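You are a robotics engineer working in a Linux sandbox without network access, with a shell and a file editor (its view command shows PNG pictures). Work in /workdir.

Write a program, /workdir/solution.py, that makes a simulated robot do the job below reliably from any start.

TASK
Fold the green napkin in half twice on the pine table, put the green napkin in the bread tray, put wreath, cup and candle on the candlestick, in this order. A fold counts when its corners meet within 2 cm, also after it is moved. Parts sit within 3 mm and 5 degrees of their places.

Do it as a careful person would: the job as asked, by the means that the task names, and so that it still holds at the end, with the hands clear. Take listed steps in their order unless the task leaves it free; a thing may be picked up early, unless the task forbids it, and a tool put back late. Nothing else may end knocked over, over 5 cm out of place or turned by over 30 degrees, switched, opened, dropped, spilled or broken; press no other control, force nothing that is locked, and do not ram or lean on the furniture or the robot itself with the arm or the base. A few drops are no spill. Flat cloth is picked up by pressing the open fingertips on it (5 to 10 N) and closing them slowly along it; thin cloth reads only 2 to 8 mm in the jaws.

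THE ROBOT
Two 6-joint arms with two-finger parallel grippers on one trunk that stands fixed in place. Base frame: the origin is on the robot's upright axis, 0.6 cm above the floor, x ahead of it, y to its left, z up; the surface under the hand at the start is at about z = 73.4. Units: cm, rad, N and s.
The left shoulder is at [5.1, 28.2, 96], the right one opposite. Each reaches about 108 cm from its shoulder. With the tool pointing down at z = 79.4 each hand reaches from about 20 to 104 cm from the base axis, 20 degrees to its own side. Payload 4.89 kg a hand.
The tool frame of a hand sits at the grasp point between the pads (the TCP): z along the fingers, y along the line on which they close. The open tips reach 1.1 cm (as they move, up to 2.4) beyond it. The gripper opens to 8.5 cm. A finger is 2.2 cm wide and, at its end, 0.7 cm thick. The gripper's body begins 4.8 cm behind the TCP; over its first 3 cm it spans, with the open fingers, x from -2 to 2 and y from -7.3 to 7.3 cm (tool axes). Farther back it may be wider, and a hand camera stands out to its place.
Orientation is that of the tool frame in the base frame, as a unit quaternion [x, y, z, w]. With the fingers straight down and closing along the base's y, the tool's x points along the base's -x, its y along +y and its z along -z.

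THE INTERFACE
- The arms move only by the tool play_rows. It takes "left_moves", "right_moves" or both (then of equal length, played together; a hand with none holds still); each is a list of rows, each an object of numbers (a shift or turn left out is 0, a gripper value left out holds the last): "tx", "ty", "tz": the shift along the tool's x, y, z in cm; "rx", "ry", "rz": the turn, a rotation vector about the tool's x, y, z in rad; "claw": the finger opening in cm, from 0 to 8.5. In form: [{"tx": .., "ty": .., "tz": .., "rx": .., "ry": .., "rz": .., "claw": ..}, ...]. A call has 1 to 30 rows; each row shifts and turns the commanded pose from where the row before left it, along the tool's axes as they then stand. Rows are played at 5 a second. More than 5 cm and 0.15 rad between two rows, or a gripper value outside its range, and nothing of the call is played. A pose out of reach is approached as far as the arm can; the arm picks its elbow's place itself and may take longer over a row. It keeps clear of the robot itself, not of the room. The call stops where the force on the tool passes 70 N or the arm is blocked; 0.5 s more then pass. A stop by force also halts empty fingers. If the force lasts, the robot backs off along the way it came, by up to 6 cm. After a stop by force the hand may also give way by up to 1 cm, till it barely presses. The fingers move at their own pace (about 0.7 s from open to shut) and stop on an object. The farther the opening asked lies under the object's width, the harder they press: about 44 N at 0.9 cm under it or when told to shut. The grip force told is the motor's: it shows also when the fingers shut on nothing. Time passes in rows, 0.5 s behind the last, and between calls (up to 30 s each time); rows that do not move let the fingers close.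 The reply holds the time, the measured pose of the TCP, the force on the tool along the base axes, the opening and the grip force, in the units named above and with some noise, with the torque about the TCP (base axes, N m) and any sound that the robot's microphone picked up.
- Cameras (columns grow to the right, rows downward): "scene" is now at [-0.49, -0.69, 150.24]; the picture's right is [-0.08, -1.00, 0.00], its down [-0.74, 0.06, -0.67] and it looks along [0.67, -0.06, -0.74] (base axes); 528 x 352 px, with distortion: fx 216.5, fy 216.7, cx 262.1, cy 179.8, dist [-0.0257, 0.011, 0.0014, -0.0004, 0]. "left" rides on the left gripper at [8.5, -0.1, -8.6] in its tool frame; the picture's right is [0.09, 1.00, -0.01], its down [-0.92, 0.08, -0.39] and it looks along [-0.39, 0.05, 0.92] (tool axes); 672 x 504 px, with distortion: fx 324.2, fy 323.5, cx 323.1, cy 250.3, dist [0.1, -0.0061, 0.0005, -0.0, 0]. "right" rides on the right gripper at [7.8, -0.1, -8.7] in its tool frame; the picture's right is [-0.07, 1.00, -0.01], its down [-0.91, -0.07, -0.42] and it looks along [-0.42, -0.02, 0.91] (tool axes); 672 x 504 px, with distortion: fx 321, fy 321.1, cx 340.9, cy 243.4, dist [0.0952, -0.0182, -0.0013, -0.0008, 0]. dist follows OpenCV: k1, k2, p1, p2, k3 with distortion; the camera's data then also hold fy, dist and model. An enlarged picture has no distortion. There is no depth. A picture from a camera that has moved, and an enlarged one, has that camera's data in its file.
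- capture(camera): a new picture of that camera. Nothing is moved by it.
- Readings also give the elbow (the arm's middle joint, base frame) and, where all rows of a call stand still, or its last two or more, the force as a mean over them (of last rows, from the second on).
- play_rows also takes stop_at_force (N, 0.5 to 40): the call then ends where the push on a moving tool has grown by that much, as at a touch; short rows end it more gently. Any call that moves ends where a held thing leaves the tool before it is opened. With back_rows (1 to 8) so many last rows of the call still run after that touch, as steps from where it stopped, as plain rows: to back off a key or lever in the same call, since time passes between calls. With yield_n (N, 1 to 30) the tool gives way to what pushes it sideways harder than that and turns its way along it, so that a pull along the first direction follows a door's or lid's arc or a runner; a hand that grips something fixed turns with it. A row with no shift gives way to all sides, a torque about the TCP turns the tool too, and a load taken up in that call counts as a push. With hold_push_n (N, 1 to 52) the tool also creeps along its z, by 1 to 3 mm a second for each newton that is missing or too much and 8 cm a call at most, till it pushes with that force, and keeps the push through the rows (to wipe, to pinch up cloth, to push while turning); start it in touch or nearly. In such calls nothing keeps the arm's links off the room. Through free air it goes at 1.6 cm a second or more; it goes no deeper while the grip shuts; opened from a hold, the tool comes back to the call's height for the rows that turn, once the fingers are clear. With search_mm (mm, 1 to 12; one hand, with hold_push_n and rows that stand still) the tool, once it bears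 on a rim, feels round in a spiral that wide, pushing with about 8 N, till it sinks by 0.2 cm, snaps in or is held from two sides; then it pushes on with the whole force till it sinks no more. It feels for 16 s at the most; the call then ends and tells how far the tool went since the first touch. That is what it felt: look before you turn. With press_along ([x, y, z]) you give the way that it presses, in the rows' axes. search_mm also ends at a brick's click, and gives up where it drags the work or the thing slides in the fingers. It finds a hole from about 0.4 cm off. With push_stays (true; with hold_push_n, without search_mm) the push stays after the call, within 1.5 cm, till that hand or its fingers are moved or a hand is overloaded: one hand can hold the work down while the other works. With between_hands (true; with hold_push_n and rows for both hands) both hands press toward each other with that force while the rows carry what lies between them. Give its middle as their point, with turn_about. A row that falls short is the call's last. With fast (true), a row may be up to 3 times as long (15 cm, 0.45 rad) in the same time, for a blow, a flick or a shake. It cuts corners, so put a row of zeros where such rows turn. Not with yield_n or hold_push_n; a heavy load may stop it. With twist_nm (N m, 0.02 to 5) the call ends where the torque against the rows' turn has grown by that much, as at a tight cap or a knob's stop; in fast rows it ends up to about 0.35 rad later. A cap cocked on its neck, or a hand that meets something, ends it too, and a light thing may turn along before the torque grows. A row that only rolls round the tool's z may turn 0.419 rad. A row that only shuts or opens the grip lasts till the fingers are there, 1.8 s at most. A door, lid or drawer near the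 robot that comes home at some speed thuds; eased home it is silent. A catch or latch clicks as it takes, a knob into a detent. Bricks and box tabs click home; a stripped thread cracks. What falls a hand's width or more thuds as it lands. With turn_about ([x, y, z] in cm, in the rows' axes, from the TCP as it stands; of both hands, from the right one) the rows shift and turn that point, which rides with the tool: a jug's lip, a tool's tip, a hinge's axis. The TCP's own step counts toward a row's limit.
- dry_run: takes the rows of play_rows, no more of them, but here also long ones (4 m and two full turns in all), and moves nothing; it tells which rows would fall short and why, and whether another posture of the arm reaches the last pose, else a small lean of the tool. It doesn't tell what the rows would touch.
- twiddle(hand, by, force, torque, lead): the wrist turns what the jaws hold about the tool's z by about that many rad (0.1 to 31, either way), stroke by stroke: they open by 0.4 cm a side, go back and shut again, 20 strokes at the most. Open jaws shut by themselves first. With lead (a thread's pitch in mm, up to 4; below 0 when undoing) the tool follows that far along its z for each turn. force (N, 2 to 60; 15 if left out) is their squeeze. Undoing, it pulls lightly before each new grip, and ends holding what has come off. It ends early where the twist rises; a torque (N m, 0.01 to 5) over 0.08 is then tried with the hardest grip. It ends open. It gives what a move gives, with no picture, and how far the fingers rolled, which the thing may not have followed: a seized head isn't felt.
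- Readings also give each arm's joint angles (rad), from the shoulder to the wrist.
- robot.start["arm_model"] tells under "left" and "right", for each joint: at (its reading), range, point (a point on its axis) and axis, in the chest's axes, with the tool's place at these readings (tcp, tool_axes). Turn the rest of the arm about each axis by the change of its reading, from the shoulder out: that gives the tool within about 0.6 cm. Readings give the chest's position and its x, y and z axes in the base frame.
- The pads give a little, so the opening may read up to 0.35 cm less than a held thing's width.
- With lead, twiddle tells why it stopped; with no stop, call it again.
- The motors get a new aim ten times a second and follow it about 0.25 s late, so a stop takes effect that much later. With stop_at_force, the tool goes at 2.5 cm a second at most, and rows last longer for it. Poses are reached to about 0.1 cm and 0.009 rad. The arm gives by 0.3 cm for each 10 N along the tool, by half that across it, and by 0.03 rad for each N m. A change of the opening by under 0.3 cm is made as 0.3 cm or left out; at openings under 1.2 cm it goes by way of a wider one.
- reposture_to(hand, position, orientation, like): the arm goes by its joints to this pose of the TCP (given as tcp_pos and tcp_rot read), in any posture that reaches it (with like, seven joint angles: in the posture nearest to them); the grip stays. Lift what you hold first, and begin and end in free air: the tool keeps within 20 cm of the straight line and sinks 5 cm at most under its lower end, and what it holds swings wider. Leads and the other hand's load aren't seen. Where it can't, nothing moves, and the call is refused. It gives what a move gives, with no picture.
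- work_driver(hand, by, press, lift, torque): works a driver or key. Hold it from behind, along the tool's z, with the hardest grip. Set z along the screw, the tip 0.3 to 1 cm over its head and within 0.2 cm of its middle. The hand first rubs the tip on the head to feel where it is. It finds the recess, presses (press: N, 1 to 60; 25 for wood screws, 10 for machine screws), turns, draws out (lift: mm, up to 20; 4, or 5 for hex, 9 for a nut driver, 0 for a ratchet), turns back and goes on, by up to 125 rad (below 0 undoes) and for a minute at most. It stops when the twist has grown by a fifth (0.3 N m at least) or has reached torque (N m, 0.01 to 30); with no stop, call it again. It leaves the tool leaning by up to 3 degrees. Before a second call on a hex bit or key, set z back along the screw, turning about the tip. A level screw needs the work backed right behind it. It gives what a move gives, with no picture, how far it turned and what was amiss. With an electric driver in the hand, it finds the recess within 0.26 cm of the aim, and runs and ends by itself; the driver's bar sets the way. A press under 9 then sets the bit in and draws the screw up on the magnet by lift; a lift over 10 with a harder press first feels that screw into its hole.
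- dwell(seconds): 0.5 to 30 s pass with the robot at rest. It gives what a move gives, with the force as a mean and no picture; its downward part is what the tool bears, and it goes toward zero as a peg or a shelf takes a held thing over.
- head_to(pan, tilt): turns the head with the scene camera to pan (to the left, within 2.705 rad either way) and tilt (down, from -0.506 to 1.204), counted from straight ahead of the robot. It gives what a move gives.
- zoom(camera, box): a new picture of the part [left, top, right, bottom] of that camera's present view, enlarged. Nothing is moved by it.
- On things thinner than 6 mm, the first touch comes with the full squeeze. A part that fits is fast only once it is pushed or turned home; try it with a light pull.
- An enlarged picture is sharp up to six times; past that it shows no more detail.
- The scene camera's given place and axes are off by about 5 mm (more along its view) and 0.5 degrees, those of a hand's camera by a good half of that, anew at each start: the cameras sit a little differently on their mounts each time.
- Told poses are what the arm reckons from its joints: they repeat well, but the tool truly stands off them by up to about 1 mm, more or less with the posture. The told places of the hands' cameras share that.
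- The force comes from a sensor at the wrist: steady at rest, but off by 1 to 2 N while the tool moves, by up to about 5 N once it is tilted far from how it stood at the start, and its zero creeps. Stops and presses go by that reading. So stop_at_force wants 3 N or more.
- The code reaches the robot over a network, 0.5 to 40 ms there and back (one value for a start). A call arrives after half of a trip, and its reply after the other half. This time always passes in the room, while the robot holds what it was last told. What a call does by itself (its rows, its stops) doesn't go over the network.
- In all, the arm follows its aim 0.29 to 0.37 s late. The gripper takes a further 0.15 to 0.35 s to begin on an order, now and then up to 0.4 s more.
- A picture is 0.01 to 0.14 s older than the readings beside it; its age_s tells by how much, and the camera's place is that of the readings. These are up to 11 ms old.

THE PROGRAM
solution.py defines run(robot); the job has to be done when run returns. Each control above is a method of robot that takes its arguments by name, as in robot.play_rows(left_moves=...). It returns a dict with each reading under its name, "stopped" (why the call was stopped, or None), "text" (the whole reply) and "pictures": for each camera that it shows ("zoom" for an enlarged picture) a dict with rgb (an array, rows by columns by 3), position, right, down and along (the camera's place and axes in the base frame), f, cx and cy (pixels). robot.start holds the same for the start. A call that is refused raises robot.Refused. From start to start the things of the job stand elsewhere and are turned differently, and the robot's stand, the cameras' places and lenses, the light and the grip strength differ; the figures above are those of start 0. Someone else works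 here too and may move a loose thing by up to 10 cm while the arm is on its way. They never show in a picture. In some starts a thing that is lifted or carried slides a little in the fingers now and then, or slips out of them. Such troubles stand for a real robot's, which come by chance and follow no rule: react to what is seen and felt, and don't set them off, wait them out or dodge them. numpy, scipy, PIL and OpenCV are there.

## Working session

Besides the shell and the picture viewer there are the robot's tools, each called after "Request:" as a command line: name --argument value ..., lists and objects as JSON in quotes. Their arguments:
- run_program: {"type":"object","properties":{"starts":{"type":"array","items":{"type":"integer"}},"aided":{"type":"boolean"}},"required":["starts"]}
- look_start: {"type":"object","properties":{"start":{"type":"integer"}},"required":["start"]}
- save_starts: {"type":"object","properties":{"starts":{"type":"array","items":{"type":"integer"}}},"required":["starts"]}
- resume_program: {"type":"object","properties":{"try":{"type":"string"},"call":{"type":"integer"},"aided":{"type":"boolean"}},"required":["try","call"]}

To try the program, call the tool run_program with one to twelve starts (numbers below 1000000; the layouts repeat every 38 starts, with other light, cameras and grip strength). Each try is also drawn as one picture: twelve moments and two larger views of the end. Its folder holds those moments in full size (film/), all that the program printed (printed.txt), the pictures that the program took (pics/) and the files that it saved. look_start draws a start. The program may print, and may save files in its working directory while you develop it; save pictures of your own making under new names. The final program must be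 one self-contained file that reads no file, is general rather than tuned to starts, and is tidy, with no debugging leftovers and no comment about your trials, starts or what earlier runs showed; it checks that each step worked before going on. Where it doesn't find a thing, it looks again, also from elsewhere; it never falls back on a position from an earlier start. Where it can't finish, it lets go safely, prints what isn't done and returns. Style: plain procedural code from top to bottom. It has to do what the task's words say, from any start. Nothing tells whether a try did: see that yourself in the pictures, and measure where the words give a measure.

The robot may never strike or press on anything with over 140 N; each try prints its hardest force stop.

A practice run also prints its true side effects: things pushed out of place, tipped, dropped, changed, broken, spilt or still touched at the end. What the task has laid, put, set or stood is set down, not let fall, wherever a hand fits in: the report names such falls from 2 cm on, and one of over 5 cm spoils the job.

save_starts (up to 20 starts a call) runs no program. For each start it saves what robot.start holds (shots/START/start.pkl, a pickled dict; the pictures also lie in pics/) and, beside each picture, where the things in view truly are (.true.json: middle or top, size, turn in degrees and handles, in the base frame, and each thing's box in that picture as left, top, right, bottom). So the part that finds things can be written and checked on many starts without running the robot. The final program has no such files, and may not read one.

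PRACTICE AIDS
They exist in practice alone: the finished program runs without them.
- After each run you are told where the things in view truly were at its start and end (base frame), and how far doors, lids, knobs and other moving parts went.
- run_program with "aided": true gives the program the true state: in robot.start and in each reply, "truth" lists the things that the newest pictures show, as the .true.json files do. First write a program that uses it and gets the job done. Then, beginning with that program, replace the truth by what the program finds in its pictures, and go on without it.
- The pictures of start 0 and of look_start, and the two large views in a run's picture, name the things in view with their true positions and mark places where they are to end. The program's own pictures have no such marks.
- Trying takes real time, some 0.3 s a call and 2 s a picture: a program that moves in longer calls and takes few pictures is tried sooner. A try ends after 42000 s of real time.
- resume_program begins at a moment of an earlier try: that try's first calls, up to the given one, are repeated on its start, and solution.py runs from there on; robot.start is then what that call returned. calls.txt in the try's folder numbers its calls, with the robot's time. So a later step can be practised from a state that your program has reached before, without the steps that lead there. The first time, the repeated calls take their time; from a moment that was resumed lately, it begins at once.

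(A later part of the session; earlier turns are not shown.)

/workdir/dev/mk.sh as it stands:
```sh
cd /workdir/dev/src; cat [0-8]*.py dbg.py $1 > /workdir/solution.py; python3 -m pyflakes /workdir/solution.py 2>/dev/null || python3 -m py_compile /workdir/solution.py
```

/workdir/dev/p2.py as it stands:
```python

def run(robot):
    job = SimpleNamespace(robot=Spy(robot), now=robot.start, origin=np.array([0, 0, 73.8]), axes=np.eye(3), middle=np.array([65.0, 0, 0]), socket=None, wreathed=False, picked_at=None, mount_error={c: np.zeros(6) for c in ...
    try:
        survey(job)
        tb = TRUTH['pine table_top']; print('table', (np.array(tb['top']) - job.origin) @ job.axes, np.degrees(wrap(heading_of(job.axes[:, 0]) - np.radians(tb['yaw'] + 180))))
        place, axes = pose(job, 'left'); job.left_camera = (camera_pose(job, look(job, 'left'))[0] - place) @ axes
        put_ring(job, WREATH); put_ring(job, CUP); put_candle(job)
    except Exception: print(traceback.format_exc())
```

```bash
cd /workdir/dev && cat src/20_pictures.py src/25_things.py src/30_survey.py
```

```text
# ---------------------------------------------------------------- pictures

def camera_pose(job, picture):
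    """A picture's viewpoint and axes (right, down, along) in the table frame, with the mount's error taken out."""
    axes = np.column_stack([picture["right"], picture["down"], picture["along"]])
    error, mount = job.mount_error[picture["camera"]], picture["mount"]
    place = picture["position"] + mount @ error[:3]
    axes = Rotation.from_rotvec(mount @ error[3:]).as_matrix() @ axes
    return (place - job.origin) @ job.axes, job.axes.T @ axes


def project(job, picture, points):
    """Pixel columns and rows of points in the table frame; far outside for points out of view."""
    place, axes = camera_pose(job, picture)
    seen = (points - place) @ axes
    depth = np.maximum(seen[..., 2], 1e-3)
    x, y = np.clip(seen[..., 0] / depth, -1.7, 1.7), np.clip(seen[..., 1] / depth, -1.7, 1.7)
    k1, k2, p1, p2, k3 = picture.get("dist", np.zeros(5))
    r2 = x * x + y * y
    gain = 1 + r2 * (k1 + r2 * (k2 + r2 * k3))
    x, y = x * gain + 2 * p1 * x * y + p2 * (r2 + 2 * x * x), y * gain + 2 * p2 * x * y + p1 * (r2 + 2 * y * y)
    return picture["cx"] + picture["f"] * x, picture["cy"] + picture.get("fy", picture["f"]) * y


def colours(job, picture, points):
    """The colours at a two-dimensional array of points; NaN outside the picture."""
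    u, v = project(job, picture, points)
    return cv2.remap(picture["rgb"].astype(np.float32), u.astype(np.float32), v.astype(np.float32),
                     cv2.INTER_LINEAR, borderMode=cv2.BORDER_CONSTANT, borderValue=(np.nan,) * 3)


def look(job, camera, points=None):
    """A new picture, enlarged on the given points if there are any."""
    whole = job.robot.capture(camera=camera)["pictures"][camera]
    extra = {"camera": camera, "mount": np.column_stack([whole["right"], whole["down"], whole["along"]])}
    whole = {**whole, **extra}
    if points is None:
        return whole
    u, v = project(job, whole, points)
    size = np.array(whole["rgb"].shape[1::-1])
    low, high = np.array([u.min(), v.min()]), np.array([u.max(), v.max()])
    margin = np.maximum(size / 6 - (high - low), 2) / 2
    box = np.clip([low - margin, high + margin], 0, size).astype(int).ravel()
    if min(box[2:] - box[:2]) < 16:
        return whole
    return {**job.robot.zoom(camera=camera, box=box.tolist())["pictures"]["zoom"], **extra}


def circle(centre, radius, count=24):
    return centre + radius * along(np.arange(count) * 2 * np.pi / count)




def grid(centre, half, pitch):
    """A level square of points round a centre. The first index runs along x."""
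    steps = np.arange(-half, half + pitch / 2, pitch)
    x, y = np.meshgrid(steps, steps, indexing="ij")
    return centre + np.stack([x, y, 0 * x], axis=-1)


def profiles(start, end, offsets, count=40):
    """Rows of points across a line. Positive offsets lie to its right."""
    return np.linspace(start, end, count)[:, None] + offsets[:, None] * along(heading_of(end - start) - np.pi / 2)


def is_green(rgb):
    return rgb[..., 1] > 1.06 * np.maximum(rgb[..., 0], rgb[..., 2]) + 3


def is_wood(rgb):
    return (rgb[..., 0] > 0.98 * rgb[..., 1]) & (rgb[..., 0] > 1.25 * rgb[..., 2] + 4)


def is_red(rgb):
    return (rgb[..., 0] > 1.9 * rgb[..., 1] + 5) & (rgb[..., 0] * rgb[..., 2] > 1.45 * rgb[..., 1] ** 2)


def rectangle(centre, heading, length, width):
    """Corners in anticlockwise order. For heading 0: near left, near right, far right, far left."""
    return centre + np.array([[-1, 1, 0], [-1, -1, 0], [1, -1, 0], [1, 1, 0]]) * [length / 2, width / 2, 0] @ turn_z(heading).T


def box_round(points, margin):
    centre, size, degrees = cv2.minAreaRect(points[:, :2].astype(np.float32))
    return rectangle(at_height(centre, points[0, 2]), np.radians(degrees), *np.add(size, 2 * margin))


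def side_lengths(corners):
    return np.linalg.norm(np.roll(corners, -1, axis=0) - corners, axis=1)


def sides(corners):
    return list(zip(corners, np.roll(corners, -1, axis=0)))


def right_of(points, start, end):
    """How far points lie to the right of a line, which is outside for the sides of an outline."""
    return (points - start) @ along(heading_of(end - start) - np.pi / 2)


def outside(points, corners):
    return np.max([right_of(points, *side) for side in sides(corners)], axis=0)


# ---------------------------------------------------------------- finding things

def table_map(job, picture, z):
    """A picture redrawn as seen from straight above, and sorted by colour against the table top's own."""
    points = grid(at_height(job.middle, z), 70, PITCH)
    rgb = cv2.GaussianBlur(colours(job, picture, points), (3, 3), 0)
    tints = np.log(rgb + 8) @ np.array([[1, -1, 0], [0, 1, -1], [0, 1, 0]]).T
    wood = tints[is_wood(rgb) & np.all(np.abs(points - job.middle)[..., :2] < [24, 42], axis=-1)]
    usual = np.median(wood[wood[:, 2] >= np.median(wood[:, 2])], axis=0) if len(wood) else np.nan
    redder, yellower, lighter = np.moveaxis(tints - usual, -1, 0)
    return points, rgb, {
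        "cloth": is_green(rgb),
        "leaf": (redder < -0.26) & (yellower > -0.25),
        "grey": (redder < -0.04) & (redder + yellower < -0.15) & ~is_green(rgb),
        "brass": (redder > -0.15) & (yellower > -0.05),
        "red": (redder > 0.22) & (redder > yellower + 0.15),
        "dark": (lighter < -0.62) & ~is_green(rgb) & (points[..., 0] > 0),
        "bare": (np.abs(redder) < 0.1) & (np.abs(yellower) < 0.12) & (lighter > -0.45),
    }


def in_work_area(job, points):
    return np.all(np.abs(points - job.middle)[..., :2] < [40, 55], axis=-1)


def find_patch(job, picture, colour, width, length, z):
    """The rectangle round the patch of this colour that comes closest to the given size, or None."""
    points, _, masks = table_map(job, picture, z)
    rim = min(0.3 * width, 6.0)
    closed = cv2.morphologyEx(masks[colour].astype(np.uint8), cv2.MORPH_CLOSE, np.ones([1 + 2 * round(rim / 2)] * 2))
    cores, count = ndimage.label(ndimage.distance_transform_edt(ndimage.binary_fill_holes(closed)) * PITCH > rim)
    best, least = None, 0.5
    for label in range(1, count + 1):
        corners = box_round(points[cores == label], rim)
        misfit = np.abs(np.log(np.sort(side_lengths(corners)[:2]) / [width, length])).sum()
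        if misfit < least and in_work_area(job, corners.mean(axis=0)):
            best, least = corners, misfit
    return best


def roundness(rgb, radii, pitch):
    """For each radius and each place on a map, how well edges follow all quarters of that circle (at most 1)."""
    slopes = np.gradient(cv2.GaussianBlur(np.log(rgb + 15), (0, 0), 0.8), axis=(0, 1))
    edges = np.nan_to_num(((slopes[0] + 1j * slopes[1]) ** 2).sum(axis=2))
    edges /= np.abs(edges) + 0.002
    offsets = np.round(grid(np.zeros(3), int(max(radii) / pitch) + 3, 1)) @ [1, 1j, 0]
    scores = []
    for radius in radii:
        arc = np.exp(-(np.abs(offsets) - radius / pitch) ** 2) * (offsets.real > 0) * (offsets.imag >= 0)
        quarters = [np.rot90(arc / arc.sum(), k) * np.exp(-2j * np.angle(offsets)) for k in range(4)]
        scores.append(np.min([fftconvolve(edges, quarter, "same").real for quarter in quarters], axis=0))
    return np.array(scores)


def find_round_thing(job, picture, thing):
    """Roughly where a round thing stands on the table beside the napkin, or None."""
    points, rgb, masks = table_map(job, picture, thing.height)
    wreathed = thing is STICK and job.wreathed
    distance = np.linalg.norm(grid(np.zeros(3), 5, PITCH), axis=-1)
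    band = (distance >= thing.band[0]) & (distance <= thing.band[1])
    score = roundness(rgb, thing.radius * np.array([0.93, 1, 1.07]), PITCH).max(axis=0)
    score *= fftconvolve(masks["leaf" if wreathed else thing.colour], band / band.sum(), "same")
    score *= in_work_area(job, points) & (outside(points, job.napkin) > 1)
    if thing is not STICK:
        score *= np.linalg.norm((points - job.socket)[..., :2], axis=-1) > 3
    return points.reshape(-1, 3)[score.argmax()] if score.max() > (0.13 if wreathed else 0.3) else None


def find_circles(job, picture, guess, rims, spread):
    """The common middle of level circles near a guess and the radius of the clearest, or None."""
    pitch = 0.025 + 0.006 * rims[1]
    points, radii = grid(guess, rims[1] + spread + 0.2, pitch), np.arange(*rims, pitch)
    score = np.maximum(roundness(colours(job, picture, points), radii, pitch) - 0.3, 0)
    score *= np.linalg.norm(points - guess, axis=-1) < spread
    row, column = np.unravel_index((score ** 2).sum(axis=0).argmax(), score.shape[1:])
    job.dbg = score[:, row, column].max() + 0.3  #DBG
    return (points[row, column], radii[score[:, row, column].argmax()]) if score.any() else None


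def look_for_circles(job, camera, guess, rims, spread):
    return find_circles(job, look(job, camera, circle(guess, rims[1] + spread + 0.5)), guess, rims, spread)


def look_at_table(job):
    return look(job, "scene", rectangle(job.middle, 0, 74, 116))


def look_from_above(job, offset):
    """A hand camera's picture from high above a place this far from the middle of the work area."""
    hand = "left" if offset[1] >= 0 else "right"
    park(job, [other for other in HANDS if other != hand])
    rise(job, [hand])
    move(job, {hand: (at_height(job.middle[:2] + offset, 33), turn_z(-SIDE[hand] * np.pi / 2) @ DOWN)}, claw=8.5)
    return look(job, hand)


def search(job, name, offsets, finder, *description):
    """Looks for a thing from one viewpoint after another. An offset of None stands for the scene camera."""
    for offset in offsets:
        if offset is None:
            park(job)
        found = finder(job, look_at_table(job) if offset is None else look_from_above(job, offset), *description)
        if found is not None:
            return found
        print("  not seen", name, offset)  #DBG
    raise RuntimeError(f"the {name} was not found")


# ---------------------------------------------------------------- finding the napkin

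def hem_points(job, picture, start, end, spread):
    """Points near a line at which green cloth gives way to wood."""
    points = profiles(start, end, np.arange(-spread - 0.4, spread + 1.2, 0.04))[1:-1]
    found = []
    for row, rgb in zip(points, cv2.blur(np.nan_to_num(colours(job, picture, points)), (3, 1))):
        green = np.lib.stride_tricks.sliding_window_view(is_green(rgb), 36)
        for first in np.flatnonzero(green[:, :8].all(axis=1) & ~green[:, 8] & ~green[:, 14:].any(axis=1))[:1]:
            tint = rgb[first:first + 24] @ [-1, 1, 0]
            if is_wood(rgb[first + 23]):
                found.append(row[first + np.argmin(tint > (tint[0] + tint[-1]) / 2)])
    return np.reshape(found, (-1, 3))


# ---------------------------------------------------------------- survey

def calibrate(job, pictures, corners, spread):
    """Finds the errors of the camera mounts that make all pictures agree on the flat napkin's outline."""
    cameras = list(job.mount_error)
    leeway = np.concatenate([np.repeat([0.5, 0.009] if camera == "scene" else [0.3, 0.005], 3) for camera in cameras])
    sightings = []
    for picture in pictures:
        place, axes = camera_pose(job, picture)
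        for side, (start, end) in enumerate(sides(corners)):
            rays = hem_points(job, picture, start, end, spread) - place
            sightings.append((picture, side, rays[-rays[:, 2] > 0.55 * np.linalg.norm(rays, axis=1)] @ axes))

    def misfit(values):
        job.mount_error = dict(zip(cameras, values[8:].reshape(-1, 6)))
        outline = sides(corners + np.pad(values[:8].reshape(4, 2), ((0, 0), (0, 1))))
        errors = [values[8:] / leeway]
        for picture, side, rays in sightings:
            place, axes = camera_pose(job, picture)
            rays = rays @ axes.T
            off = right_of(place + rays * (corners[0, 2] - place[2]) / rays[:, 2:], *outline[side])
            errors.append(np.arcsinh(off / 0.2))
        return np.concatenate(errors)

    values = least_squares(misfit, np.zeros(8 + len(leeway)), x_scale=np.concatenate([np.ones(8), leeway])).x
    misfit(values)
    job.dbg = misfit(values)[18:] * 0.2  #DBG
    return corners + np.pad(values[:8].reshape(4, 2), ((0, 0), (0, 1)))


def find_table_edge(job, pictures, corners):
    """A point on the table's near edge and the heading across it: the line that all pictures show in one place."""
    middle = at_height(corners.mean(axis=0), 0)
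    offsets = np.arange(15, 50, 0.05)
    best = (0, None, None)
    for heading in np.arange(-0.3, 0.3, 0.003):
        points = profiles(middle - 36 * along(heading - np.pi / 2), middle + 36 * along(heading - np.pi / 2), offsets, 48)
        bare = outside(points, corners)[:, 2:-2] > 0.4
        steps = []
        for picture in pictures:
            rgb = np.log(colours(job, picture, points) + 10)
            steps.append(np.where(bare, np.minimum(np.abs(rgb[:, 4:] - rgb[:, :-4]).sum(axis=2), 1), np.nan))
        score = np.nansum(steps, axis=(0, 1)) / (np.isfinite(steps).sum(axis=(0, 1)) + 20)
        if score.max() > best[0]:
            best = (score.max(), middle - offsets[2 + np.argmax(score)] * along(heading), heading)
    return best[1:]


def survey(job):
    """Sets up the table frame and calibrates the cameras on the flat napkin."""
    job.now = job.robot.head_to(pan=0, tilt=0.85)
    viewpoints = [None, (0, 10), (0, -10)]
    corners = search(job, "napkin", viewpoints, find_patch, "cloth", 40, 40, 0.1)
    for _ in range(3):
        centre, pictures = corners.mean(axis=0), []
        for x, y, z, yaw, roll, lean in [(-6, 18, 24, 0.5, 0, 0), (2, 19, 15, -0.8, -0.5, 0), (-8, 20, 15, -2.5, 0, -0.6),
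                                         (-16, 20, 22, -1.57, 0, 0), (-13, 12, 7, -1.57, 0, 0)]:
            move(job, {hand: tips_at(centre + [x, y * side, z], turn_y(lean) @ turn_x(roll * side) @ turn_z(yaw * side) @ DOWN)
                       for hand, side in SIDE.items()}, claw=8.5)
            pictures += [look(job, hand) for hand in HANDS]
        shift(job, ["left"], -4 * UP, step=1, claw=5)
        touched = shift(job, ["left"], -5.8 * UP, step=0.2, stop_at_force=4)
        height = pose(job, "left")[0][2] - tip_reach(5) - 0.1
        corners = search(job, "napkin", viewpoints, find_patch, "cloth", 40, 40, 0.1)
        if touched and np.linalg.norm(corners.mean(axis=0) - centre) < 0.3:
            break
    else:
        raise RuntimeError("the table could not be measured")
    job.origin = job.origin + height * UP
    pictures.append(look(job, "scene", circle(centre, 31)))
    for spread in (4.5, 3, 1, 0.6):
        corners = calibrate(job, pictures, corners, spread)
    over_table = [picture for picture in pictures if camera_pose(job, picture)[0][0] > centre[0] - 19]
    point, heading = find_table_edge(job, over_table, corners)
    origin = (point @ along(heading) - 0.2) * along(heading)
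    job.origin, job.axes = job.origin + origin, turn_z(heading)
    job.napkin = (corners - origin) @ job.axes
    job.middle = np.array([28, job.napkin[:, 1].mean(), 0])
    place, axes = pose(job, "left")
    job.left_camera = (camera_pose(job, look(job, "left"))[0] - place) @ axes
    print("calib", len(job.dbg), job.dbg.std())  #DBG
```

```bash
cd /workdir/dev && cat src/60_parts.py src/dbg.py
```

```text
# ---------------------------------------------------------------- the candlestick

PART_VIEWS = [(0, 29), None, (-12, 20), (12, 20), (0, 0), (0, -25)]


def slanted(heading, lean=SLANT):
    """Tool axes with the fingers pointing down and along a heading, the camera on the upper side."""
    return turn_z(heading) @ turn_y(-lean) @ turn_z(np.pi) @ DOWN


def free_heading(job, place, at_stick=False):
    """A heading from which the slanted left hand can come down on a place."""
    for heading in (0.6, 1.0, 0.35, 1.4, -0.35, -0.6, 1.9, -1.0, -1.5, 2.4):
        poses = [tips_at(at_height(place, z) + along(heading), slanted(heading)) for z in (15, 8, 1)]
        if (at_stick or clear_of_stick(job, poses)) and in_reach(job, {"left": poses}):
            return heading
    raise RuntimeError("a part is out of the hand's reach")


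def camera_over(job, place, z, heading, **options):
    """Puts the left camera straight above a place, with the fingertips at the given height."""
    axes = slanted(heading)
    goal = at_height(place - axes @ job.left_camera, z - axes[2, 2] * tip_reach(0))
    return move(job, {"left": (goal, axes)}, **options)


def locate(job, thing, place=None):
    """Brings the left camera over a round thing. Returns its middle, its radius and the hand's heading."""
    for attempt in range(5):
        if attempt or place is None:
            place = search(job, thing.name, PART_VIEWS[max(attempt - 1, 0):], find_round_thing, thing)
        heading = free_heading(job, place, thing is STICK)
        rise(job, ["left"])
        camera_over(job, place, 13, heading, claw=8.5)
        found = look_for_circles(job, "left", at_height(place, thing.height), thing.rims, 1.5)
        if found:
            check(job, thing.name, found[0], found[1], job.dbg, heading)  #DBG
            return *found, heading
        print("  no circles", thing.name, job.dbg)  #DBG
    raise RuntimeError(f"the {thing.name} was not found")


def locate_stick(job):
    """Finds the top of the socket. The candlestick is as tall as its foot is wide."""
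    place, radius, job.stick_heading = locate(job, STICK, job.socket)
    if not job.wreathed:
        job.socket = at_height(place, 2 * radius - 0.08)
    elif np.linalg.norm((place - job.socket)[:2]) > 0.2:   # the bare foot gave the finer measure
        job.socket = at_height(place, job.socket[2])


def ring_grip(ring, bottom, heading):
    """The tool pose that holds wreath or cup with the middle of its underside at a given place."""
    return tips_at(bottom + ring.grip * UP + 0.7 * along(heading), slanted(heading), ring.width)


def holds(job, width):
    return abs(gap(job, "left") - width) < 0.7


def let_go(job, opening):
    set_claw(job, "left", opening)
    shift(job, ["left"], 1.5 * UP, step=1)
    job.picked_at = None


def put_back(job):
    """Sets down what the left hand still holds where it was picked up."""
    if job.picked_at and gap(job, "left") > 1:
        for place, axes in (pose(job, "left"), job.picked_at):
            move(job, {"left": (at_height(place, CLEAR + 8), axes)}, step=3)
        move(job, {"left": (job.picked_at[0] + 2 * UP, job.picked_at[1])}, step=3)
        shift(job, ["left"], -2.3 * UP, step=0.3, stop_at_force=4)
        let_go(job, min(gap(job, "left") + 2, 8.5))
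    job.picked_at = None


def pick_ring(job, ring):
    place, _, heading = locate(job, ring)
    move(job, {"left": ring_grip(ring, at_height(place, 3), heading)})
    found = look_for_circles(job, "left", place, ring.rims, 1)
    if not found:
        return False
    move(job, {"left": ring_grip(ring, at_height(found[0], 0), heading)}, claw=7, step=0.6, stop_at_force=12)
    set_claw(job, "left", ring.width - 1.2)
    print("  grip", gap(job, "left"), job.now["left_grasp_force"])  #DBG
    job.picked_at = pose(job, "left")
    if not holds(job, ring.width):
        let_go(job, 7.5)
    rise(job, ["left"], step=2)
    return holds(job, ring.width)


def centre_ring(job, ring):
    """Holds the ring right over the socket, and checks through its hole that the socket is still there."""
    move(job, {"left": ring_grip(ring, job.socket + 1.5 * UP, job.stick_heading)}, step=3)
    for _ in range(3):
        picture = look(job, "left", circle(job.socket + 3 * UP, 4))
        rim = find_circles(job, picture, job.socket + (1.5 + ring.height) * UP, ring.rims, 1.2)
        if not holds(job, ring.width) or not rim:
            return False
        check(job, ring.name, rim[0], job.dbg)  #DBG
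        error = at_height(job.socket - rim[0], 0)
        if np.linalg.norm(error) < 0.06:
            break
        shift(job, ["left"], error)
    socket = find_circles(job, picture, job.socket, SOCKET_RIMS, 0.8)
    print("  socket", socket and socket[0] - job.socket, job.dbg)  #DBG
    return bool(socket) and np.linalg.norm(socket[0] - job.socket) < 0.5


def lower_ring(job, ring):
    """Lowers the held ring till it rests, feeling for the way if it catches, and lets go."""
    seated = ring_grip(ring, job.socket * [1, 1, ring.seat], job.stick_heading)[0][2]
    for _ in range(3):
        shift(job, ["left"], (seated - 0.8 - pose(job, "left")[0][2]) * UP, step=0.35, stop_at_force=4)
        place, axes = pose(job, "left")
        print("  above seat", place[2] - seated)  #DBG
        if place[2] < seated + 1.0 or not holds(job, ring.width):
            let_go(job, 7.5)
            return
        play(job, {"left": [{}] * 3}, hold_push_n=8, search_mm=5, press_along=(-UP @ axes).tolist())


def fit_ring(job, ring):
    """One try at taking wreath or cup from the table to its seat."""
    if pick_ring(job, ring) and centre_ring(job, ring):
        lower_ring(job, ring)
    put_back(job)


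def wreath_offset(job):
    """How far the wreath sits off the candlestick's axis, seen from above. None if it isn't on it."""
    centre = job.socket * [1, 1, WREATH.seat] + 0.3 * UP
    points = grid(centre, 6.5, 0.05)
    distance = np.linalg.norm(points - centre, axis=-1)
    leaves = is_green(cv2.blur(colours(job, look(job, "left", circle(centre, 7)), points), (3, 3)))
    leaves = ndimage.binary_opening(leaves, iterations=2) & (distance < 6.3) | (distance < 2.3)
    print("  leaves", leaves.sum() * 0.05 ** 2)  #DBG
    return at_height(points[leaves].mean(axis=0) - centre, 0) if leaves.sum() * 0.05 ** 2 > 35 else None


def put_wreath(job):
    nudges = 0
    for _ in range(8):
        locate_stick(job)
        offset = wreath_offset(job)
        if offset is None:
            fit_ring(job, WREATH)
            continue
        job.wreathed = True
        print("  offset", offset); result(job, "wreath")  #DBG
        if np.linalg.norm(offset) < (0.2, 0.24, 0.3)[min(nudges, 2)]:
            return
        move(job, {"left": ring_grip(WREATH, job.socket + offset, job.stick_heading)}, claw=7.5)
        shift(job, ["left"], (WREATH.seat - 1) * job.socket[2] * UP, step=0.5, stop_at_force=8)
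        set_claw(job, "left", WREATH.width - 1.2)
        shift(job, ["left"], 0.6 * UP - offset, step=0.3)
        lower_ring(job, WREATH)
        nudges += 1
    raise RuntimeError("the wreath does not sit in its place")


def cup_is_seated(job):
    """Whether the scene camera finds the cup's rim round the socket at the height of its seat."""
    park(job)
    rim = job.socket * [1, 1, CUP.seat] + CUP.height * UP
    found = look_for_circles(job, "scene", rim, CUP.rims, 1.5)
    print("  cup rim", found and found[0] - rim, job.dbg); result(job, "cup")  #DBG
    return bool(found) and np.linalg.norm(found[0] - rim) < 0.7


def put_cup(job):
    for _ in range(5):
        fit_ring(job, CUP)
        if cup_is_seated(job):
            return
        locate_stick(job)
        if cup_is_seated(job):
            return
    raise RuntimeError("the cup does not sit in its place")


def candle_outline(job, picture, start, end, across):
    """Middles and widths of the red body on cuts along a line, one per millimetre. The width is 0 where there is none."""
    points = np.linspace(start, end, round(np.linalg.norm(end - start) / 0.1))[:, None] + np.arange(-3, 3, 0.03)[:, None] * across
    rgb = cv2.blur(np.nan_to_num(colours(job, picture, points)), (3, 3))
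    redness = rgb @ [1, -2, 1] / (rgb[..., 0] + 20)
    red = redness > max(0.2, (np.percentile(redness, 93) + max(np.percentile(redness, 40), 0)) / 2)
    red = ndimage.binary_closing(ndimage.binary_opening(red, np.ones((3, 9))), np.ones((1, 25)))
    counts = red.sum(axis=1)
    return (points * red[..., None]).sum(axis=1) / np.maximum(counts, 1)[:, None], 0.03 * counts


def find_lying_candle(job, centre, heading):
    """The middle of the candle's blunt foot and the heading from its point to the foot, or None."""
    picture = look(job, "left", circle(centre, 10))
    middles, widths = candle_outline(job, picture, centre - 10 * along(heading), centre + 10 * along(heading), along(heading + np.pi / 2))
    body, shaft = np.flatnonzero(widths > 0.6), middles[np.abs(widths - CANDLE_WIDTH) < 0.4]
    if not 120 < len(body) < 170 or len(shaft) < 80 or body[0] < 3 or body[-1] > len(widths) - 4:
        return None
    heading = heading_of(shaft[-40:].mean(axis=0) - shaft[:40].mean(axis=0))
    if widths[body[:12]].sum() > widths[body[-12:]].sum():
        body, heading = body[::-1], wrap(heading + np.pi)
    return shaft.mean(axis=0) + (middles[body[-1]] - shaft.mean(axis=0)) @ along(heading) * along(heading), heading


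def pick_candle(job):
    """Takes the candle by its middle. Returns its foot and its axis in the tool frame, or None."""
    corners = search(job, "candle", PART_VIEWS, find_patch, "red", 2.3, 13.8, 1.4)
    start, end = sides(corners)[np.argmax(side_lengths(corners))]
    centre, heading = corners.mean(axis=0), heading_of(end - start) % np.pi
    for z in (13, 13, 5):
        for lean in (SLANT, 0.45, 0.2, 0):
            poses = [tips_at(at_height(centre, height), slanted(heading, lean)) for height in (z, 1)]
            if clear_of_stick(job, poses) and in_reach(job, {"left": poses}):
                break
        move(job, {"left": poses[0]}, claw=8.5)
        found = find_lying_candle(job, centre, heading)
        if not found:
            return None
        foot, heading = found
        centre = foot - 7.2 * along(heading)
    check(job, "candle", centre, heading, lean)  #DBG
    set_claw(job, "left", 3.8)
    tips = at_height(centre, 0.7 + 1.1 * np.sin(lean)) + 1.2 * lean * along(heading)
    move(job, {"left": tips_at(tips + 2.5 * UP, slanted(heading, lean))})
    shift(job, ["left"], -2.5 * UP, step=0.4, stop_at_force=6)
    set_claw(job, "left", 0)
    place, axes = job.picked_at = pose(job, "left")
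    print("  grip", gap(job, "left"), job.now["left_grasp_force"], place - tips_at(tips, axes)[0])  #DBG
    if not holds(job, CANDLE_WIDTH):
        let_go(job, min(gap(job, "left") + 2, 8.5))
    rise(job, ["left"], step=2)
    return SimpleNamespace(foot=(foot - place) @ axes, axis=-along(heading) @ axes) if holds(job, CANDLE_WIDTH) else None


def sight_candle(job, picture):
    """The plane through the camera that holds the upright candle's axis, and the heights of its ends. Or None."""
    eye = camera_pose(job, picture)[0]
    across = along(heading_of(job.socket - eye) + np.pi / 2)
    middles, widths = candle_outline(job, picture, job.socket + UP, job.socket + 18 * UP, across)
    full = np.abs(widths - CANDLE_WIDTH) < 0.35
    if full.sum() < 25:
        return None
    shaft = middles[np.abs(widths - np.median(widths[full])) < 0.1]
    slope = (eye[2] - job.socket[2]) / np.linalg.norm((eye - job.socket)[:2])
    heights = middles[widths > 0.6, 2]
    return SimpleNamespace(eye=eye, normal=np.linalg.svd(shaft - eye)[2][2],
                           foot=heights[0] + 0.42 * CANDLE_WIDTH * slope, top=heights[-1])


def crossing(eyes, normals, z):
    """The point at this height on two planes."""
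    return np.linalg.solve([*normals, UP], [normals[0] @ eyes[0], normals[1] @ eyes[1], z])


def measure_candle(job):
    """The upright candle's foot, axis and top height, and the socket if it shows, from two cameras. Or None."""
    column = np.vstack([circle(job.socket - UP, 3), circle(job.socket + 17 * UP, 3)])
    pictures = [look(job, camera, column) for camera in ("left", "scene")]
    views = [sight_candle(job, picture) for picture in pictures]
    if not all(views):
        print("  views", views)  #DBG
        return None
    eyes = [view.eye for view in views]
    foot, above = (crossing(eyes, [view.normal for view in views], views[1].foot + z) for z in (0, 1))
    rims = [find_circles(job, picture, job.socket, SOCKET_RIMS, 0.8) for picture in pictures]
    socket = None
    if all(rims):
        socket = crossing(eyes, [np.cross(rim[0] - eye, UP) for rim, eye in zip(rims, eyes)], job.socket[2])
    print("  candle off", foot - job.socket, np.degrees(above - foot)[:2], views[0].foot - views[1].foot, "top", views[1].top - job.socket[2], "socket", socket is not None and socket - job.socket); result(job, "candle")  #DBG
    return SimpleNamespace(foot=foot, axis=(above - foot) / np.linalg.norm(above - foot), top=views[1].top, socket=socket)


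def line_up_candle(job, held):
    """Turns the candle upright and brings its foot right over the socket."""
    for heading in (-0.9, -0.7, -0.5, -0.3, -0.1):
        axes = turn_z(heading) @ turn_y(np.arcsin(-held.axis[2]) - np.pi / 2) @ DOWN
        if in_reach(job, {"left": [(job.socket + z * UP - axes @ held.foot, axes) for z in (5, -3)]}):
            break
    shift(job, ["left"], 7 * UP, step=3)
    move(job, {"left": (job.socket + 5 * UP - axes @ held.foot, axes)}, step=3)
    for _ in range(5):
        if not holds(job, CANDLE_WIDTH):
            return False
        move(job, {"left": (job.socket + 2.5 * UP - axes @ held.foot, axes)}, step=0.5, stop_at_force=6)
        seen = measure_candle(job)
        if not seen or seen.socket is None:
            return False
        job.socket = seen.socket
        place, axes = pose(job, "left")
        held.foot, held.axis = (seen.foot - place) @ axes, seen.axis @ axes
        error = np.linalg.norm((seen.foot - job.socket)[:2])
        if error < 0.06 and np.linalg.norm(seen.axis[:2]) < 0.02:
            break
        axes = Rotation.from_rotvec(np.cross(seen.axis, UP)).as_matrix() @ axes
    return error < 0.3


def push_candle_home(job, held):
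    """Lowers the candle into the socket, presses it to the bottom and lets go."""
    place, axes = pose(job, "left")
    level = job.socket[2] - (axes @ held.foot)[2]   # the tool's height when the foot is at the socket's rim
    shift(job, ["left"], (level - 3.3 - place[2]) * UP, step=0.25, stop_at_force=4)
    print("  depth", level - pose(job, "left")[0][2])  #DBG
    feel = {"search_mm": 5} if level - pose(job, "left")[0][2] < 0.8 else {}
    if holds(job, CANDLE_WIDTH):
        play(job, {"left": [{}] * 4}, hold_push_n=18, press_along=(-UP @ axes).tolist(), **feel)
    print("  depth", level - pose(job, "left")[0][2]); result(job, "candle")  #DBG
    if level - pose(job, "left")[0][2] > 1.8 or not holds(job, CANDLE_WIDTH):
        let_go(job, 6)
        shift(job, ["left"], 2 * UP - 7 * along(heading_of(axes[:, 2])), step=2, claw=8.5)


def candle_stands(job):
    seen = measure_candle(job)
    return bool(seen) and np.linalg.norm(seen.axis[:2]) < 0.085 and abs(seen.top / job.socket[2] - 2.2) < 0.08


def put_candle(job):
    for _ in range(5):
        held = pick_candle(job)
        if held and line_up_candle(job, held):
            push_candle_home(job, held)
            if not job.picked_at and candle_stands(job):
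                return
        put_back(job)
        locate_stick(job)
    raise RuntimeError("the candle does not stand in the socket")


# ---- development aids
import pickle, traceback
def print(*a):
    with open('log.txt', 'a') as f: f.write(' '.join(str(np.round(x, 2).tolist()) if isinstance(x, (np.ndarray, float, np.floating)) else str(x) for x in a) + '\n')
TRUTH = {}
FULL = {'candlestick': 'brass candlestick', 'wreath': 'leaf wreath', 'cup': 'drip cup', 'candle': 'red candle', 'tray': 'bread tray', 'napkin': 'green napkin'}
def note(r):
    for t in r.get('truth', []): TRUTH[t['name'] + ('_top' if 'top' in t else '')] = t
    return r
class Spy:
    def __init__(s, robot): s.r = robot; s.aided = 'truth' in robot.start; note(robot.start); s.stale = True
    def __getattr__(s, k): return getattr(s.r, k)
    def capture(s, **k): s.stale = False; return note(s.r.capture(**k))
    def play_rows(s, **k): s.stale = True; return s.r.play_rows(**k)
def fresh(job):
    if job.robot.aided and job.robot.stale: job.robot.capture(camera='scene')
    return job.robot.aided
def tc(job, name): return (np.array(TRUTH[FULL[name]]['centre']) - job.origin) @ job.axes
def check(job, name, place, *more):
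    print('  t', job.now['time'], name, 'seen off', (place - (tc(job, name) if fresh(job) else 0))[:2], *more)
def result(job, name):
    if fresh(job):
        t = TRUTH[FULL[name]]; s = TRUTH[FULL['candlestick']]
        print('  t', job.now['time'], 'RESULT', name, (tc(job, name) - tc(job, 'candlestick'))[:2], 'bottom/s', round((t['foot_top_z'][0] - s['foot_top_z'][0]) / s['size'][2], 3), 'tilt', t['tilt'], 's', s['size'][2])
def napkin_truth(job, tag, *more):
    if not fresh(job): return print('t', job.now['time'], tag, *more)
    t = TRUTH['green napkin']; C = (np.array(t['own_corners']) - job.origin) @ job.axes
    print('t', job.now['time'], tag, ' '.join('%.1f,%.1f' % tuple(c[:2]) for c in C), 'top %.1f' % (t['top_z'] - job.origin[2]), *more)
    return C
_look = look; COUNT = [0]
def look(job, camera, points=None):
    pic = _look(job, camera, points); COUNT[0] += 1
    names = [f.name for f in traceback.extract_stack()[:-1] if not f.name.startswith(('look', '<', 'search'))]
    state = {k: v for k, v in vars(job).items() if k not in ('robot', 'now', 'dbg')}
    pickle.dump({'pic': pic, 'truth': dict(TRUTH), **state, 'now': {k: v for k, v in job.now.items() if k.startswith(('left_', 'right_', 'time'))}}, open('%03d_%s_%s.pkl' % (COUNT[0], names[-1], camera), 'wb'))
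    return pic
_play = play
def play(job, rows, **options):
    why = _play(job, rows, **options)
    if why and 'as was asked' not in why: print('  t', job.now['time'], 'ENDED', why[:80], [l[:200] for l in job.now['text'].split('\n') if 'out of reach' in l], [f.name for f in traceback.extract_stack()[-6:-1]])
    return why
```

```bash
cd /workdir/dev && sed -i 's/put_ring(job, WREATH); put_ring(job, CUP);/put_wreath(job); put_cup(job);/' p2.py && sh mk.sh ../p2.py && cat c1.py e14.py lib1.py ld.py
```

```text
def drag(robot, pts, yaw, w, pivot, turn, shift, zc=0.1, force=4.5):
    F = S['F']; pivot = np.array([*pivot, 0]); shift = np.array([*shift, 0])
    def at(h, f, z): return tipgoal(W(*(pivot + shift * f + rz(turn * f) @ ([*pts[h], 0] - pivot) + [0, 0, z])), F @ rz(yaw[h] + turn * f) @ DOWN, w)
    move(robot, {h: at(h, 0, 6) for h in pts}, claw=w)
    move(robot, {h: at(h, 0, zc) for h in pts}, step=1.2)
    n = int(np.clip(max(abs(turn) / 0.06, np.linalg.norm(shift) / 1.0), 4, 28))
    r = note(robot.play_rows(**{h + '_moves': [{}] + rows_for(*at(h, 0, 0), [(*at(h, k / n, 0), None) for k in range(1, n + 1)]) for h in pts}, hold_push_n=force))
    if 'short' in r['text'] or r['stopped']: print([l for l in r['text'].split('\n') if 'short' in l or 'stop' in l])
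    move(robot, {h: (pose(h)[0] + [0, 0, 8], pose(h)[1]) for h in pts})

def hem(h, x, y, z, th, sk, w=0, side=1):
    P = S['F'] @ ry(-th)
    R = P @ rx(SG[h] * sk) @ rz(-SG[h] * np.pi / 2) @ DOWN
    return W(x, y, z) + P[:, 2] * 0.9 * abs(np.sin(sk)) - R[:, 2] * reach(w) + side * P[:, 0] * w / 2, R

TH = 0.65
def skews(robot, Y, base):
    sk = {}
    for h in Y:
        for s in base + np.arange(0, 0.71, 0.1):
            sk[h] = s
            if reachable(robot, [{h: hem(h, x, Y[h], z, TH, s, 8)} for x, z in [(-3.6, 6), (-3.6, -2.9)]]): break
    print('sk', {h: round(float(s), 2) for h, s in sk.items()})
    return sk

def scoop(robot, Y, sk):
    at = lambda x, z, w: {h: hem(h, x, Y[h], z, TH, sk[h], w) for h in Y}
    move(robot, at(-3.4, 6, 8), claw=8)
    move(robot, at(-3.4, -2.7, 8), step=2.5)
    move(robot, at(-0.6, -2.7, 8), step=1)
    move(robot, at(-0.6, 0.5, 8), step=0.7)
    play(robot, {h: [(*at(-0.6 + 0.1 * k, 0.5, 8 - k)[h], 8 - k) for k in (1, 2, 3, 4, 5, 6, 8, 8, 8, 8)] for h in Y})
    return napl(robot, 'closed')

def fold(robot, Y, sk, target, tag, zt):
    scoop(robot, Y, sk)
    move(robot, {h: hem(h, 0, Y[h] + SG[h] * V['spread'], 16, 0.3, sk[h]) for h in H}, step=1.5)
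    zoom_at(robot, 'scene', W(0, Y['right'] + 10, 13), 10, tag + '0')
    C0 = napl(robot); G = target(C0); A = V['apex']; bulge = V['bulge']; zt = V['zt']
    for te in np.arange(V['te'], 0.01, 0.1):
        if reachable(robot, [{h: hem(h, G[h][0] + dx, G[h][1], z, te, sk[h]) for h in H} for dx, z in [(0, 1), (4, 2)]]): break
    move(robot, {h: hem(h, G[h][0] - 17.5, G[h][1], A, 0, sk[h]) for h in H}, step=1.5)
    def pt(f):
        a = f * np.pi / 2
        return -17.5 + 17.5 * (f + bulge * (np.sin(a) - f)), zt + (A - zt) * (1 - f + bulge * (np.cos(a) - 1 + f))
    play(robot, {h: [(*hem(h, G[h][0] + pt(f)[0], G[h][1], pt(f)[1], te * min(1, 1.5 * f), sk[h]), None) for f in np.linspace(0, 1, 21)[1:]] for h in H})
    C = napl(robot)
    print('err', (C[:2, 0] - C[[3, 2], 0]).round(1), 'box', np.ptp(S['B'][:, 0]).round(1), 'moved', (C - C0)[2, 0].round(1))
    for d in V['pull']:
        for h in H: G[h][0] += d
        move(robot, {h: hem(h, G[h][0], G[h][1], zt, te, sk[h]) for h in H}, step=V['speed'])
        C = napl(robot)
        print('err', (C[:2, 0] - C[[3, 2], 0]).round(1), 'box', np.ptp(S['B'][:, 0]).round(1), 'moved', (C - C0)[2, 0].round(1))
    w = V['w']
    play(robot, {h: [(*hem(h, G[h][0] + dx, G[h][1], zt + dz, te, sk[h], f * w, -1), w) for dx, dz, f in [(0, 0, 0.5), (0, 0, 1), (0, 0, 1), (0, 0, 1), (0.5, 0, 1), (1.2, 0, 1), (2, 0, 1), (3, 0.2, 1), (4, 1, 1)]] for h in H})
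    move(robot, {h: hem(h, G[h][0] + 3, G[h][1], 8, te / 2, sk[h]) for h in H})
    return napl(robot, 'open')

OV = 2.0
def fold1(robot):
    C = napl(robot)[:, :2]
    m = (C[0] + C[1]) / 2; t = wrap(np.pi / 2 - ang(C[0] - C[1]))
    drag(robot, {'left': C[0] + [6, -6], 'right': C[1] + [6, 6]}, {'left': -1, 'right': 1}, 5, m, t, [-OV - m[0], C[:, 1].mean() - m[1]])
    C = napl(robot)
    Y = {'left': C[0][1] - V['grip'], 'right': C[1][1] + V['grip']}
    return fold(robot, Y, skews(robot, Y, 0), lambda C: {'left': C[3][:2] + [-2.1, V['spread'] - V['grip']], 'right': C[2][:2] + [-2.1, V['grip'] - V['spread']]}, 'a', 0.9)

def turn(robot):
    C = napl(robot)[:, :2]
    far = (C[2] + C[3]) / 2; mid = far - [9.3, 0]
    t = wrap(np.pi - ang(C[3] - C[2]))
    drag(robot, {'left': far + [-7, 13], 'right': far + [-7, -13]}, {'left': -np.pi / 2, 'right': 0.5}, 6, mid, t, [20 - OV - mid[0], 0], 0.25)
    return napl(robot, 'turned')

def fold2(robot):
    C = napl(robot)[:, :2]
    ye = (C[0][1] + C[3][1]) / 2
    move(robot, {h: hem(h, 2, ye - 9 + SG[h] * 16, 12, 0.3, 0) for h in H})
    zoom_at(robot, 'scene', W(18, ye - 9, 0), 25, 'b')
    Y = {'left': ye - 2.3, 'right': ye - 15.5}
    def target(C):
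        c = (C[1] + C[2])[:2] / 2
        return {'left': c + [-2.1, -2.1], 'right': c + [-2.1, -15.4]}
    return fold(robot, Y, skews(robot, Y, -0.15), target, 'c', 1.1)

def corner(h, c, x, z, th, yaw, w=0, side=1):
    P = S['F'] @ rz(yaw) @ ry(-th)
    R = P @ rz(-SG[h] * np.pi / 2) @ DOWN
    return W(*(np.array([*c, 0]) + rz(yaw) @ [x, 0, z])) - R[:, 2] * reach(w) + side * P[:, 0] * w / 2, R

def carry(robot):
    h = 'right'
    C = napl(robot)[:, :2]; c = C.mean(0); m = S['B'].mean(0); d = unit(m - c)
    move(robot, {'left': hem('left', 10, m[1] + 32, 20, 0, 0)})
    t = wrap(-ang(d))
    drag(robot, {h: c + 9.5 * d}, {h: np.pi / 2 - t}, 7, m, t, [np.linalg.norm(m - c) - 3.0 - m[0], 0], 0.5)
    C = napl(robot, 'corner'); c = [0, C[:, 1].mean()]
    at = lambda x, z, w: {h: corner(h, c, x, z, TH, 0, w)}
    move(robot, at(-4.4, 6, 8), claw=8); zoom_at(robot, 'scene', W(10, c[1], 0), 16, 'd')
    move(robot, at(-4.4, -3.4, 8), step=2.5)
    move(robot, at(-0.6, -3.4, 8), step=1)
    move(robot, at(-0.6, 0.5, 8), step=0.7)
    play(robot, {h: [(*at(-0.6 + 0.1 * k, 0.5, 8 - k)[h], 8 - k) for k in (1, 2, 3, 4, 5, 6, 8, 8, 8, 8)]})
    napl(robot, 'closed')
    move(robot, {h: corner(h, c, 8, 30, 0.2, 0)}, step=2)
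    napl(robot, 'hang')
    tr = S['T']['bread tray']; tc = ((np.array(tr['centre']) - S['O']) @ S['F'])[:2]
    yaw = (np.radians(tr['yaw']) - ang(S['F'][:, 0]) + np.pi / 4) % (np.pi / 2) - np.pi / 2
    move(robot, {h: corner(h, tc, 14, 30, 0.1, yaw)}, step=2.5); robot.dwell(seconds=1)
    zoom_at(robot, 'scene', W(*tc, 14), 26, 'e')
    move(robot, {h: corner(h, tc, 14, 26, 0.1, yaw)}, step=1.5)
    move(robot, {h: corner(h, tc, -8.5, 4.5, 0.55, yaw)}, step=1.5)
    move(robot, {h: corner(h, tc, -10.5, 1.6, 0.55, yaw)}, step=0.8)
    napl(robot, 'laid'); show('laid', [h])
    play(robot, {h: [(*corner(h, tc, -10.5 - dx, 1.6 + dz, 0.55, yaw, w), 1.5) for dx, dz, w in [(0, 0, 0.7), (0, 0, 1.5), (0, 0, 1.5), (0.5, 0, 1.5), (1.2, 0, 1.5), (2, 0.2, 1.5), (3, 0.8, 1.5), (4, 2, 1.5), (5, 5, 1.5)]]})
    move(robot, {h: corner(h, tc, -25, 20, 0, yaw)})
    napl(robot, 'done'); print('off centre', (S['B'].mean(0) - tc).round(1))
    move(robot, {h: corner(h, [10, tc[1] + 35], 0, 30, 0, 0)})
    zoom_at(robot, 'scene', W(*tc, 0), 18, 'f')

V = dict(apex=12, bulge=1.0, grip=2.0, spread=0.3, te=-0.7, zt=1.1, w=1.5, pull=[], speed=1)
def run(robot):
    setup(robot)
    v = {10: dict(pull=[3, 3]), 4: dict(pull=[4.5, 4.5], speed=4.6), 8: dict(apex=10, pull=[3], spread=0), 17: dict(apex=17, bulge=0.5, pull=[3], spread=0)}[layout()]
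    V.update(v); print(v)
    C = fold1(robot); print('ERR', (C[:2] - C[[3, 2]])[:, :2].round(1).tolist())
    move(robot, {h: hem(h, C[2][0] - 10, C[:, 1].mean() + SG[h] * 22, 8.5, 0, -1.0) for h in H})
    for h in H: zoom_at(robot, h, W(C[2][0] - 10, C[:, 1].mean() + SG[h] * 20, 0), 8.5, 'b' + h)

def split(R):
    """A tool orientation as a lean (rotation vector) and a yaw."""
    z = -R[:, 2]
    axis = np.cross([0, 0, 1.0], z); s = np.linalg.norm(axis)
    lean = axis / s * np.arctan2(s, z[2]) if s > 1e-9 else np.zeros(3)
    M = Rot.from_rotvec(-lean).as_matrix() @ R @ DOWN
    return np.array([lean[0], lean[1], np.arctan2(M[1, 0], M[0, 0])])

def join(v):
    return Rot.from_rotvec([v[0], v[1], 0]).as_matrix() @ rz(v[2]) @ DOWN

def move(robot, goals, step=4.5, turn=0.135, claw=None, **kw):
    n = 1
    for h, (q, Q) in goals.items():
        p, R = pose(h); a, b = split(R), split(Q)
        ang = max(Rot.from_matrix(join(a + (b - a) * k / 8).T @ join(a + (b - a) * (k + 1) / 8)).magnitude() for k in range(8)) * 8
        n = max(n, int(np.ceil(np.linalg.norm(np.array(q) - p) / step)), int(np.ceil(ang / turn)))
    paths = {}
    for h, (q, Q) in goals.items():
        p, R = pose(h); a, b = split(R), split(Q)
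        paths[h] = [(p + (np.array(q) - p) * k / n, join(a + (b - a) * k / n), claw) for k in range(1, n + 1)]
    return play(robot, paths, **kw)

def play(robot, paths, **kw):
    rows = {h: rows_for(*pose(h), path) for h, path in paths.items()}
    n = len(next(iter(rows.values())))
    for i in range(0, n, 30):
        r = note(robot.play_rows(**{h + '_moves': v[i:i + 30] for h, v in rows.items()}, **kw))
        if 'out of reach' in r['text']:
            print('SHORT', [l[:230] for l in r['text'].split('\n') if 'out of reach' in l]); break
        if r['stopped']:
            (print('stopped:', r['stopped'][:70]) if 'as was asked' not in r['stopped'] else 0); break
    return r

def reachable(robot, ways, tell=False):
    """ways: list of {hand: (pos, R)}"""
    rows = {}
    for h in ways[0]:
        p, R = pose(h); path = []
        for g in ways:
            q, Q = g[h]; a, b = split(R), split(Q)
            if abs(a[2] - b[2]) > 1.5: path.append(((p + q) / 2, join((a + b) / 2), None))
            path.append((q, Q, None)); p, R = q, Q
        rows[h + '_moves'] = rows_for(*pose(h), path)
    t = robot.dry_run(**rows)['text']
    ok = 'fall short' not in t
    if tell and not ok: print('dry', t[:260])
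    return ok

H = ('left', 'right'); SG = {'left': 1, 'right': -1}
ang = lambda v: np.arctan2(v[1], v[0])
wrap = lambda a: (a + np.pi) % (2 * np.pi) - np.pi
def W(x, y, z): return S['O'] + S['F'] @ [x, y, z]
def napl(robot, tag=None):
    note(robot.capture(camera='scene')); t = S['T']['green napkin']
    C = (np.array(t['own_corners']) - S['O']) @ S['F']
    S['B'] = ((np.array(t['corners']) - S['O']) @ S['F'])[:, :2]
    if tag: print('%-8s' % tag, ' '.join('%.1f,%.1f,%.1f' % tuple(c) for c in C), 'top %.1f' % (t['top_z'] - S['O'][2]), t['lies_open'], 'box %.1f %.1f' % tuple(np.linalg.norm(S['B'][1:3] - S['B'][:2], axis=1)), 'gaps', S['r']['left_finger_gap'], S['r']['right_finger_gap'])
    return C

def setup(robot):
    note(robot.start); note(robot.capture(camera='scene'))
    if 'r' not in S: note(robot.dwell(seconds=0.5))
    tb = S['T']['pine table_top']
    a0 = np.radians(tb['yaw'] + 180); F = S['F'] = rz(a0); O = np.array(tb['top']) - 35 * F[:, 0]; S['O'] = O - F[:, 1] * (O @ F[:, 1])
import pickle,glob,re,time,os,sys
src=''.join(open(f).read() for f in sorted(glob.glob('/workdir/dev/src/[0-9]*.py')))
exec(src)
def load(d,n): return pickle.load(open(f'{d}/{n}.pkl','rb'))
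def newjob(origin=(0,0,74),axes=np.eye(3)):
    return SimpleNamespace(origin=np.array(origin,float),axes=axes,mount_error={c:np.zeros(6) for c in ('scene',)+HANDS},middle=np.array([65.,0,0]))
sys.path.insert(0,'/workdir/dev')
import tr
def shot(s):
    T=tr.truth(s); st=tr.start(s); tb=T['pine table_top']; F=turn_z(np.radians(tb['yaw']+180)); O=np.array(tb['top'])-35*F[:,0]; O-=F[:,1]*(O@F[:,1])
    job=newjob(O,F); job.middle=np.array([30.,0,0]); pics={}
    for c,p in st['pictures'].items(): pics[c]={**p,'camera':c,'mount':np.column_stack([p['right'],p['down'],p['along']])}
    return job,pics,T
def jobof(D):
    job=newjob(D['origin'],D['axes']); job.mount_error=D['mount_error']; job.middle=np.array([30.,0,0]); job.now=D['now']; return job
def tpos(job,T,n): return (np.array(T[n]['centre'])-job.origin)@job.axes if n in T else None
np.set_printoptions(precision=2,suppress=True,linewidth=200)
def sheet(ims,per,name='v.png'):
    ims=[np.nan_to_num(i).clip(0,255).astype(np.uint8) for i in ims]
    while len(ims)%per: ims.append(ims[0]*0)
    cv2.imwrite('/workdir/dev/'+name,np.vstack([np.hstack(ims[i:i+per]) for i in range(0,len(ims),per)])[:,:,::-1])
def state(f):
    D=pickle.load(open(f,'rb')); pic=D.pop('pic'); T=D.pop('truth'); return SimpleNamespace(**D),pic,T
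def files(pat): return sorted(glob.glob('/workdir/runs/'+pat))
```

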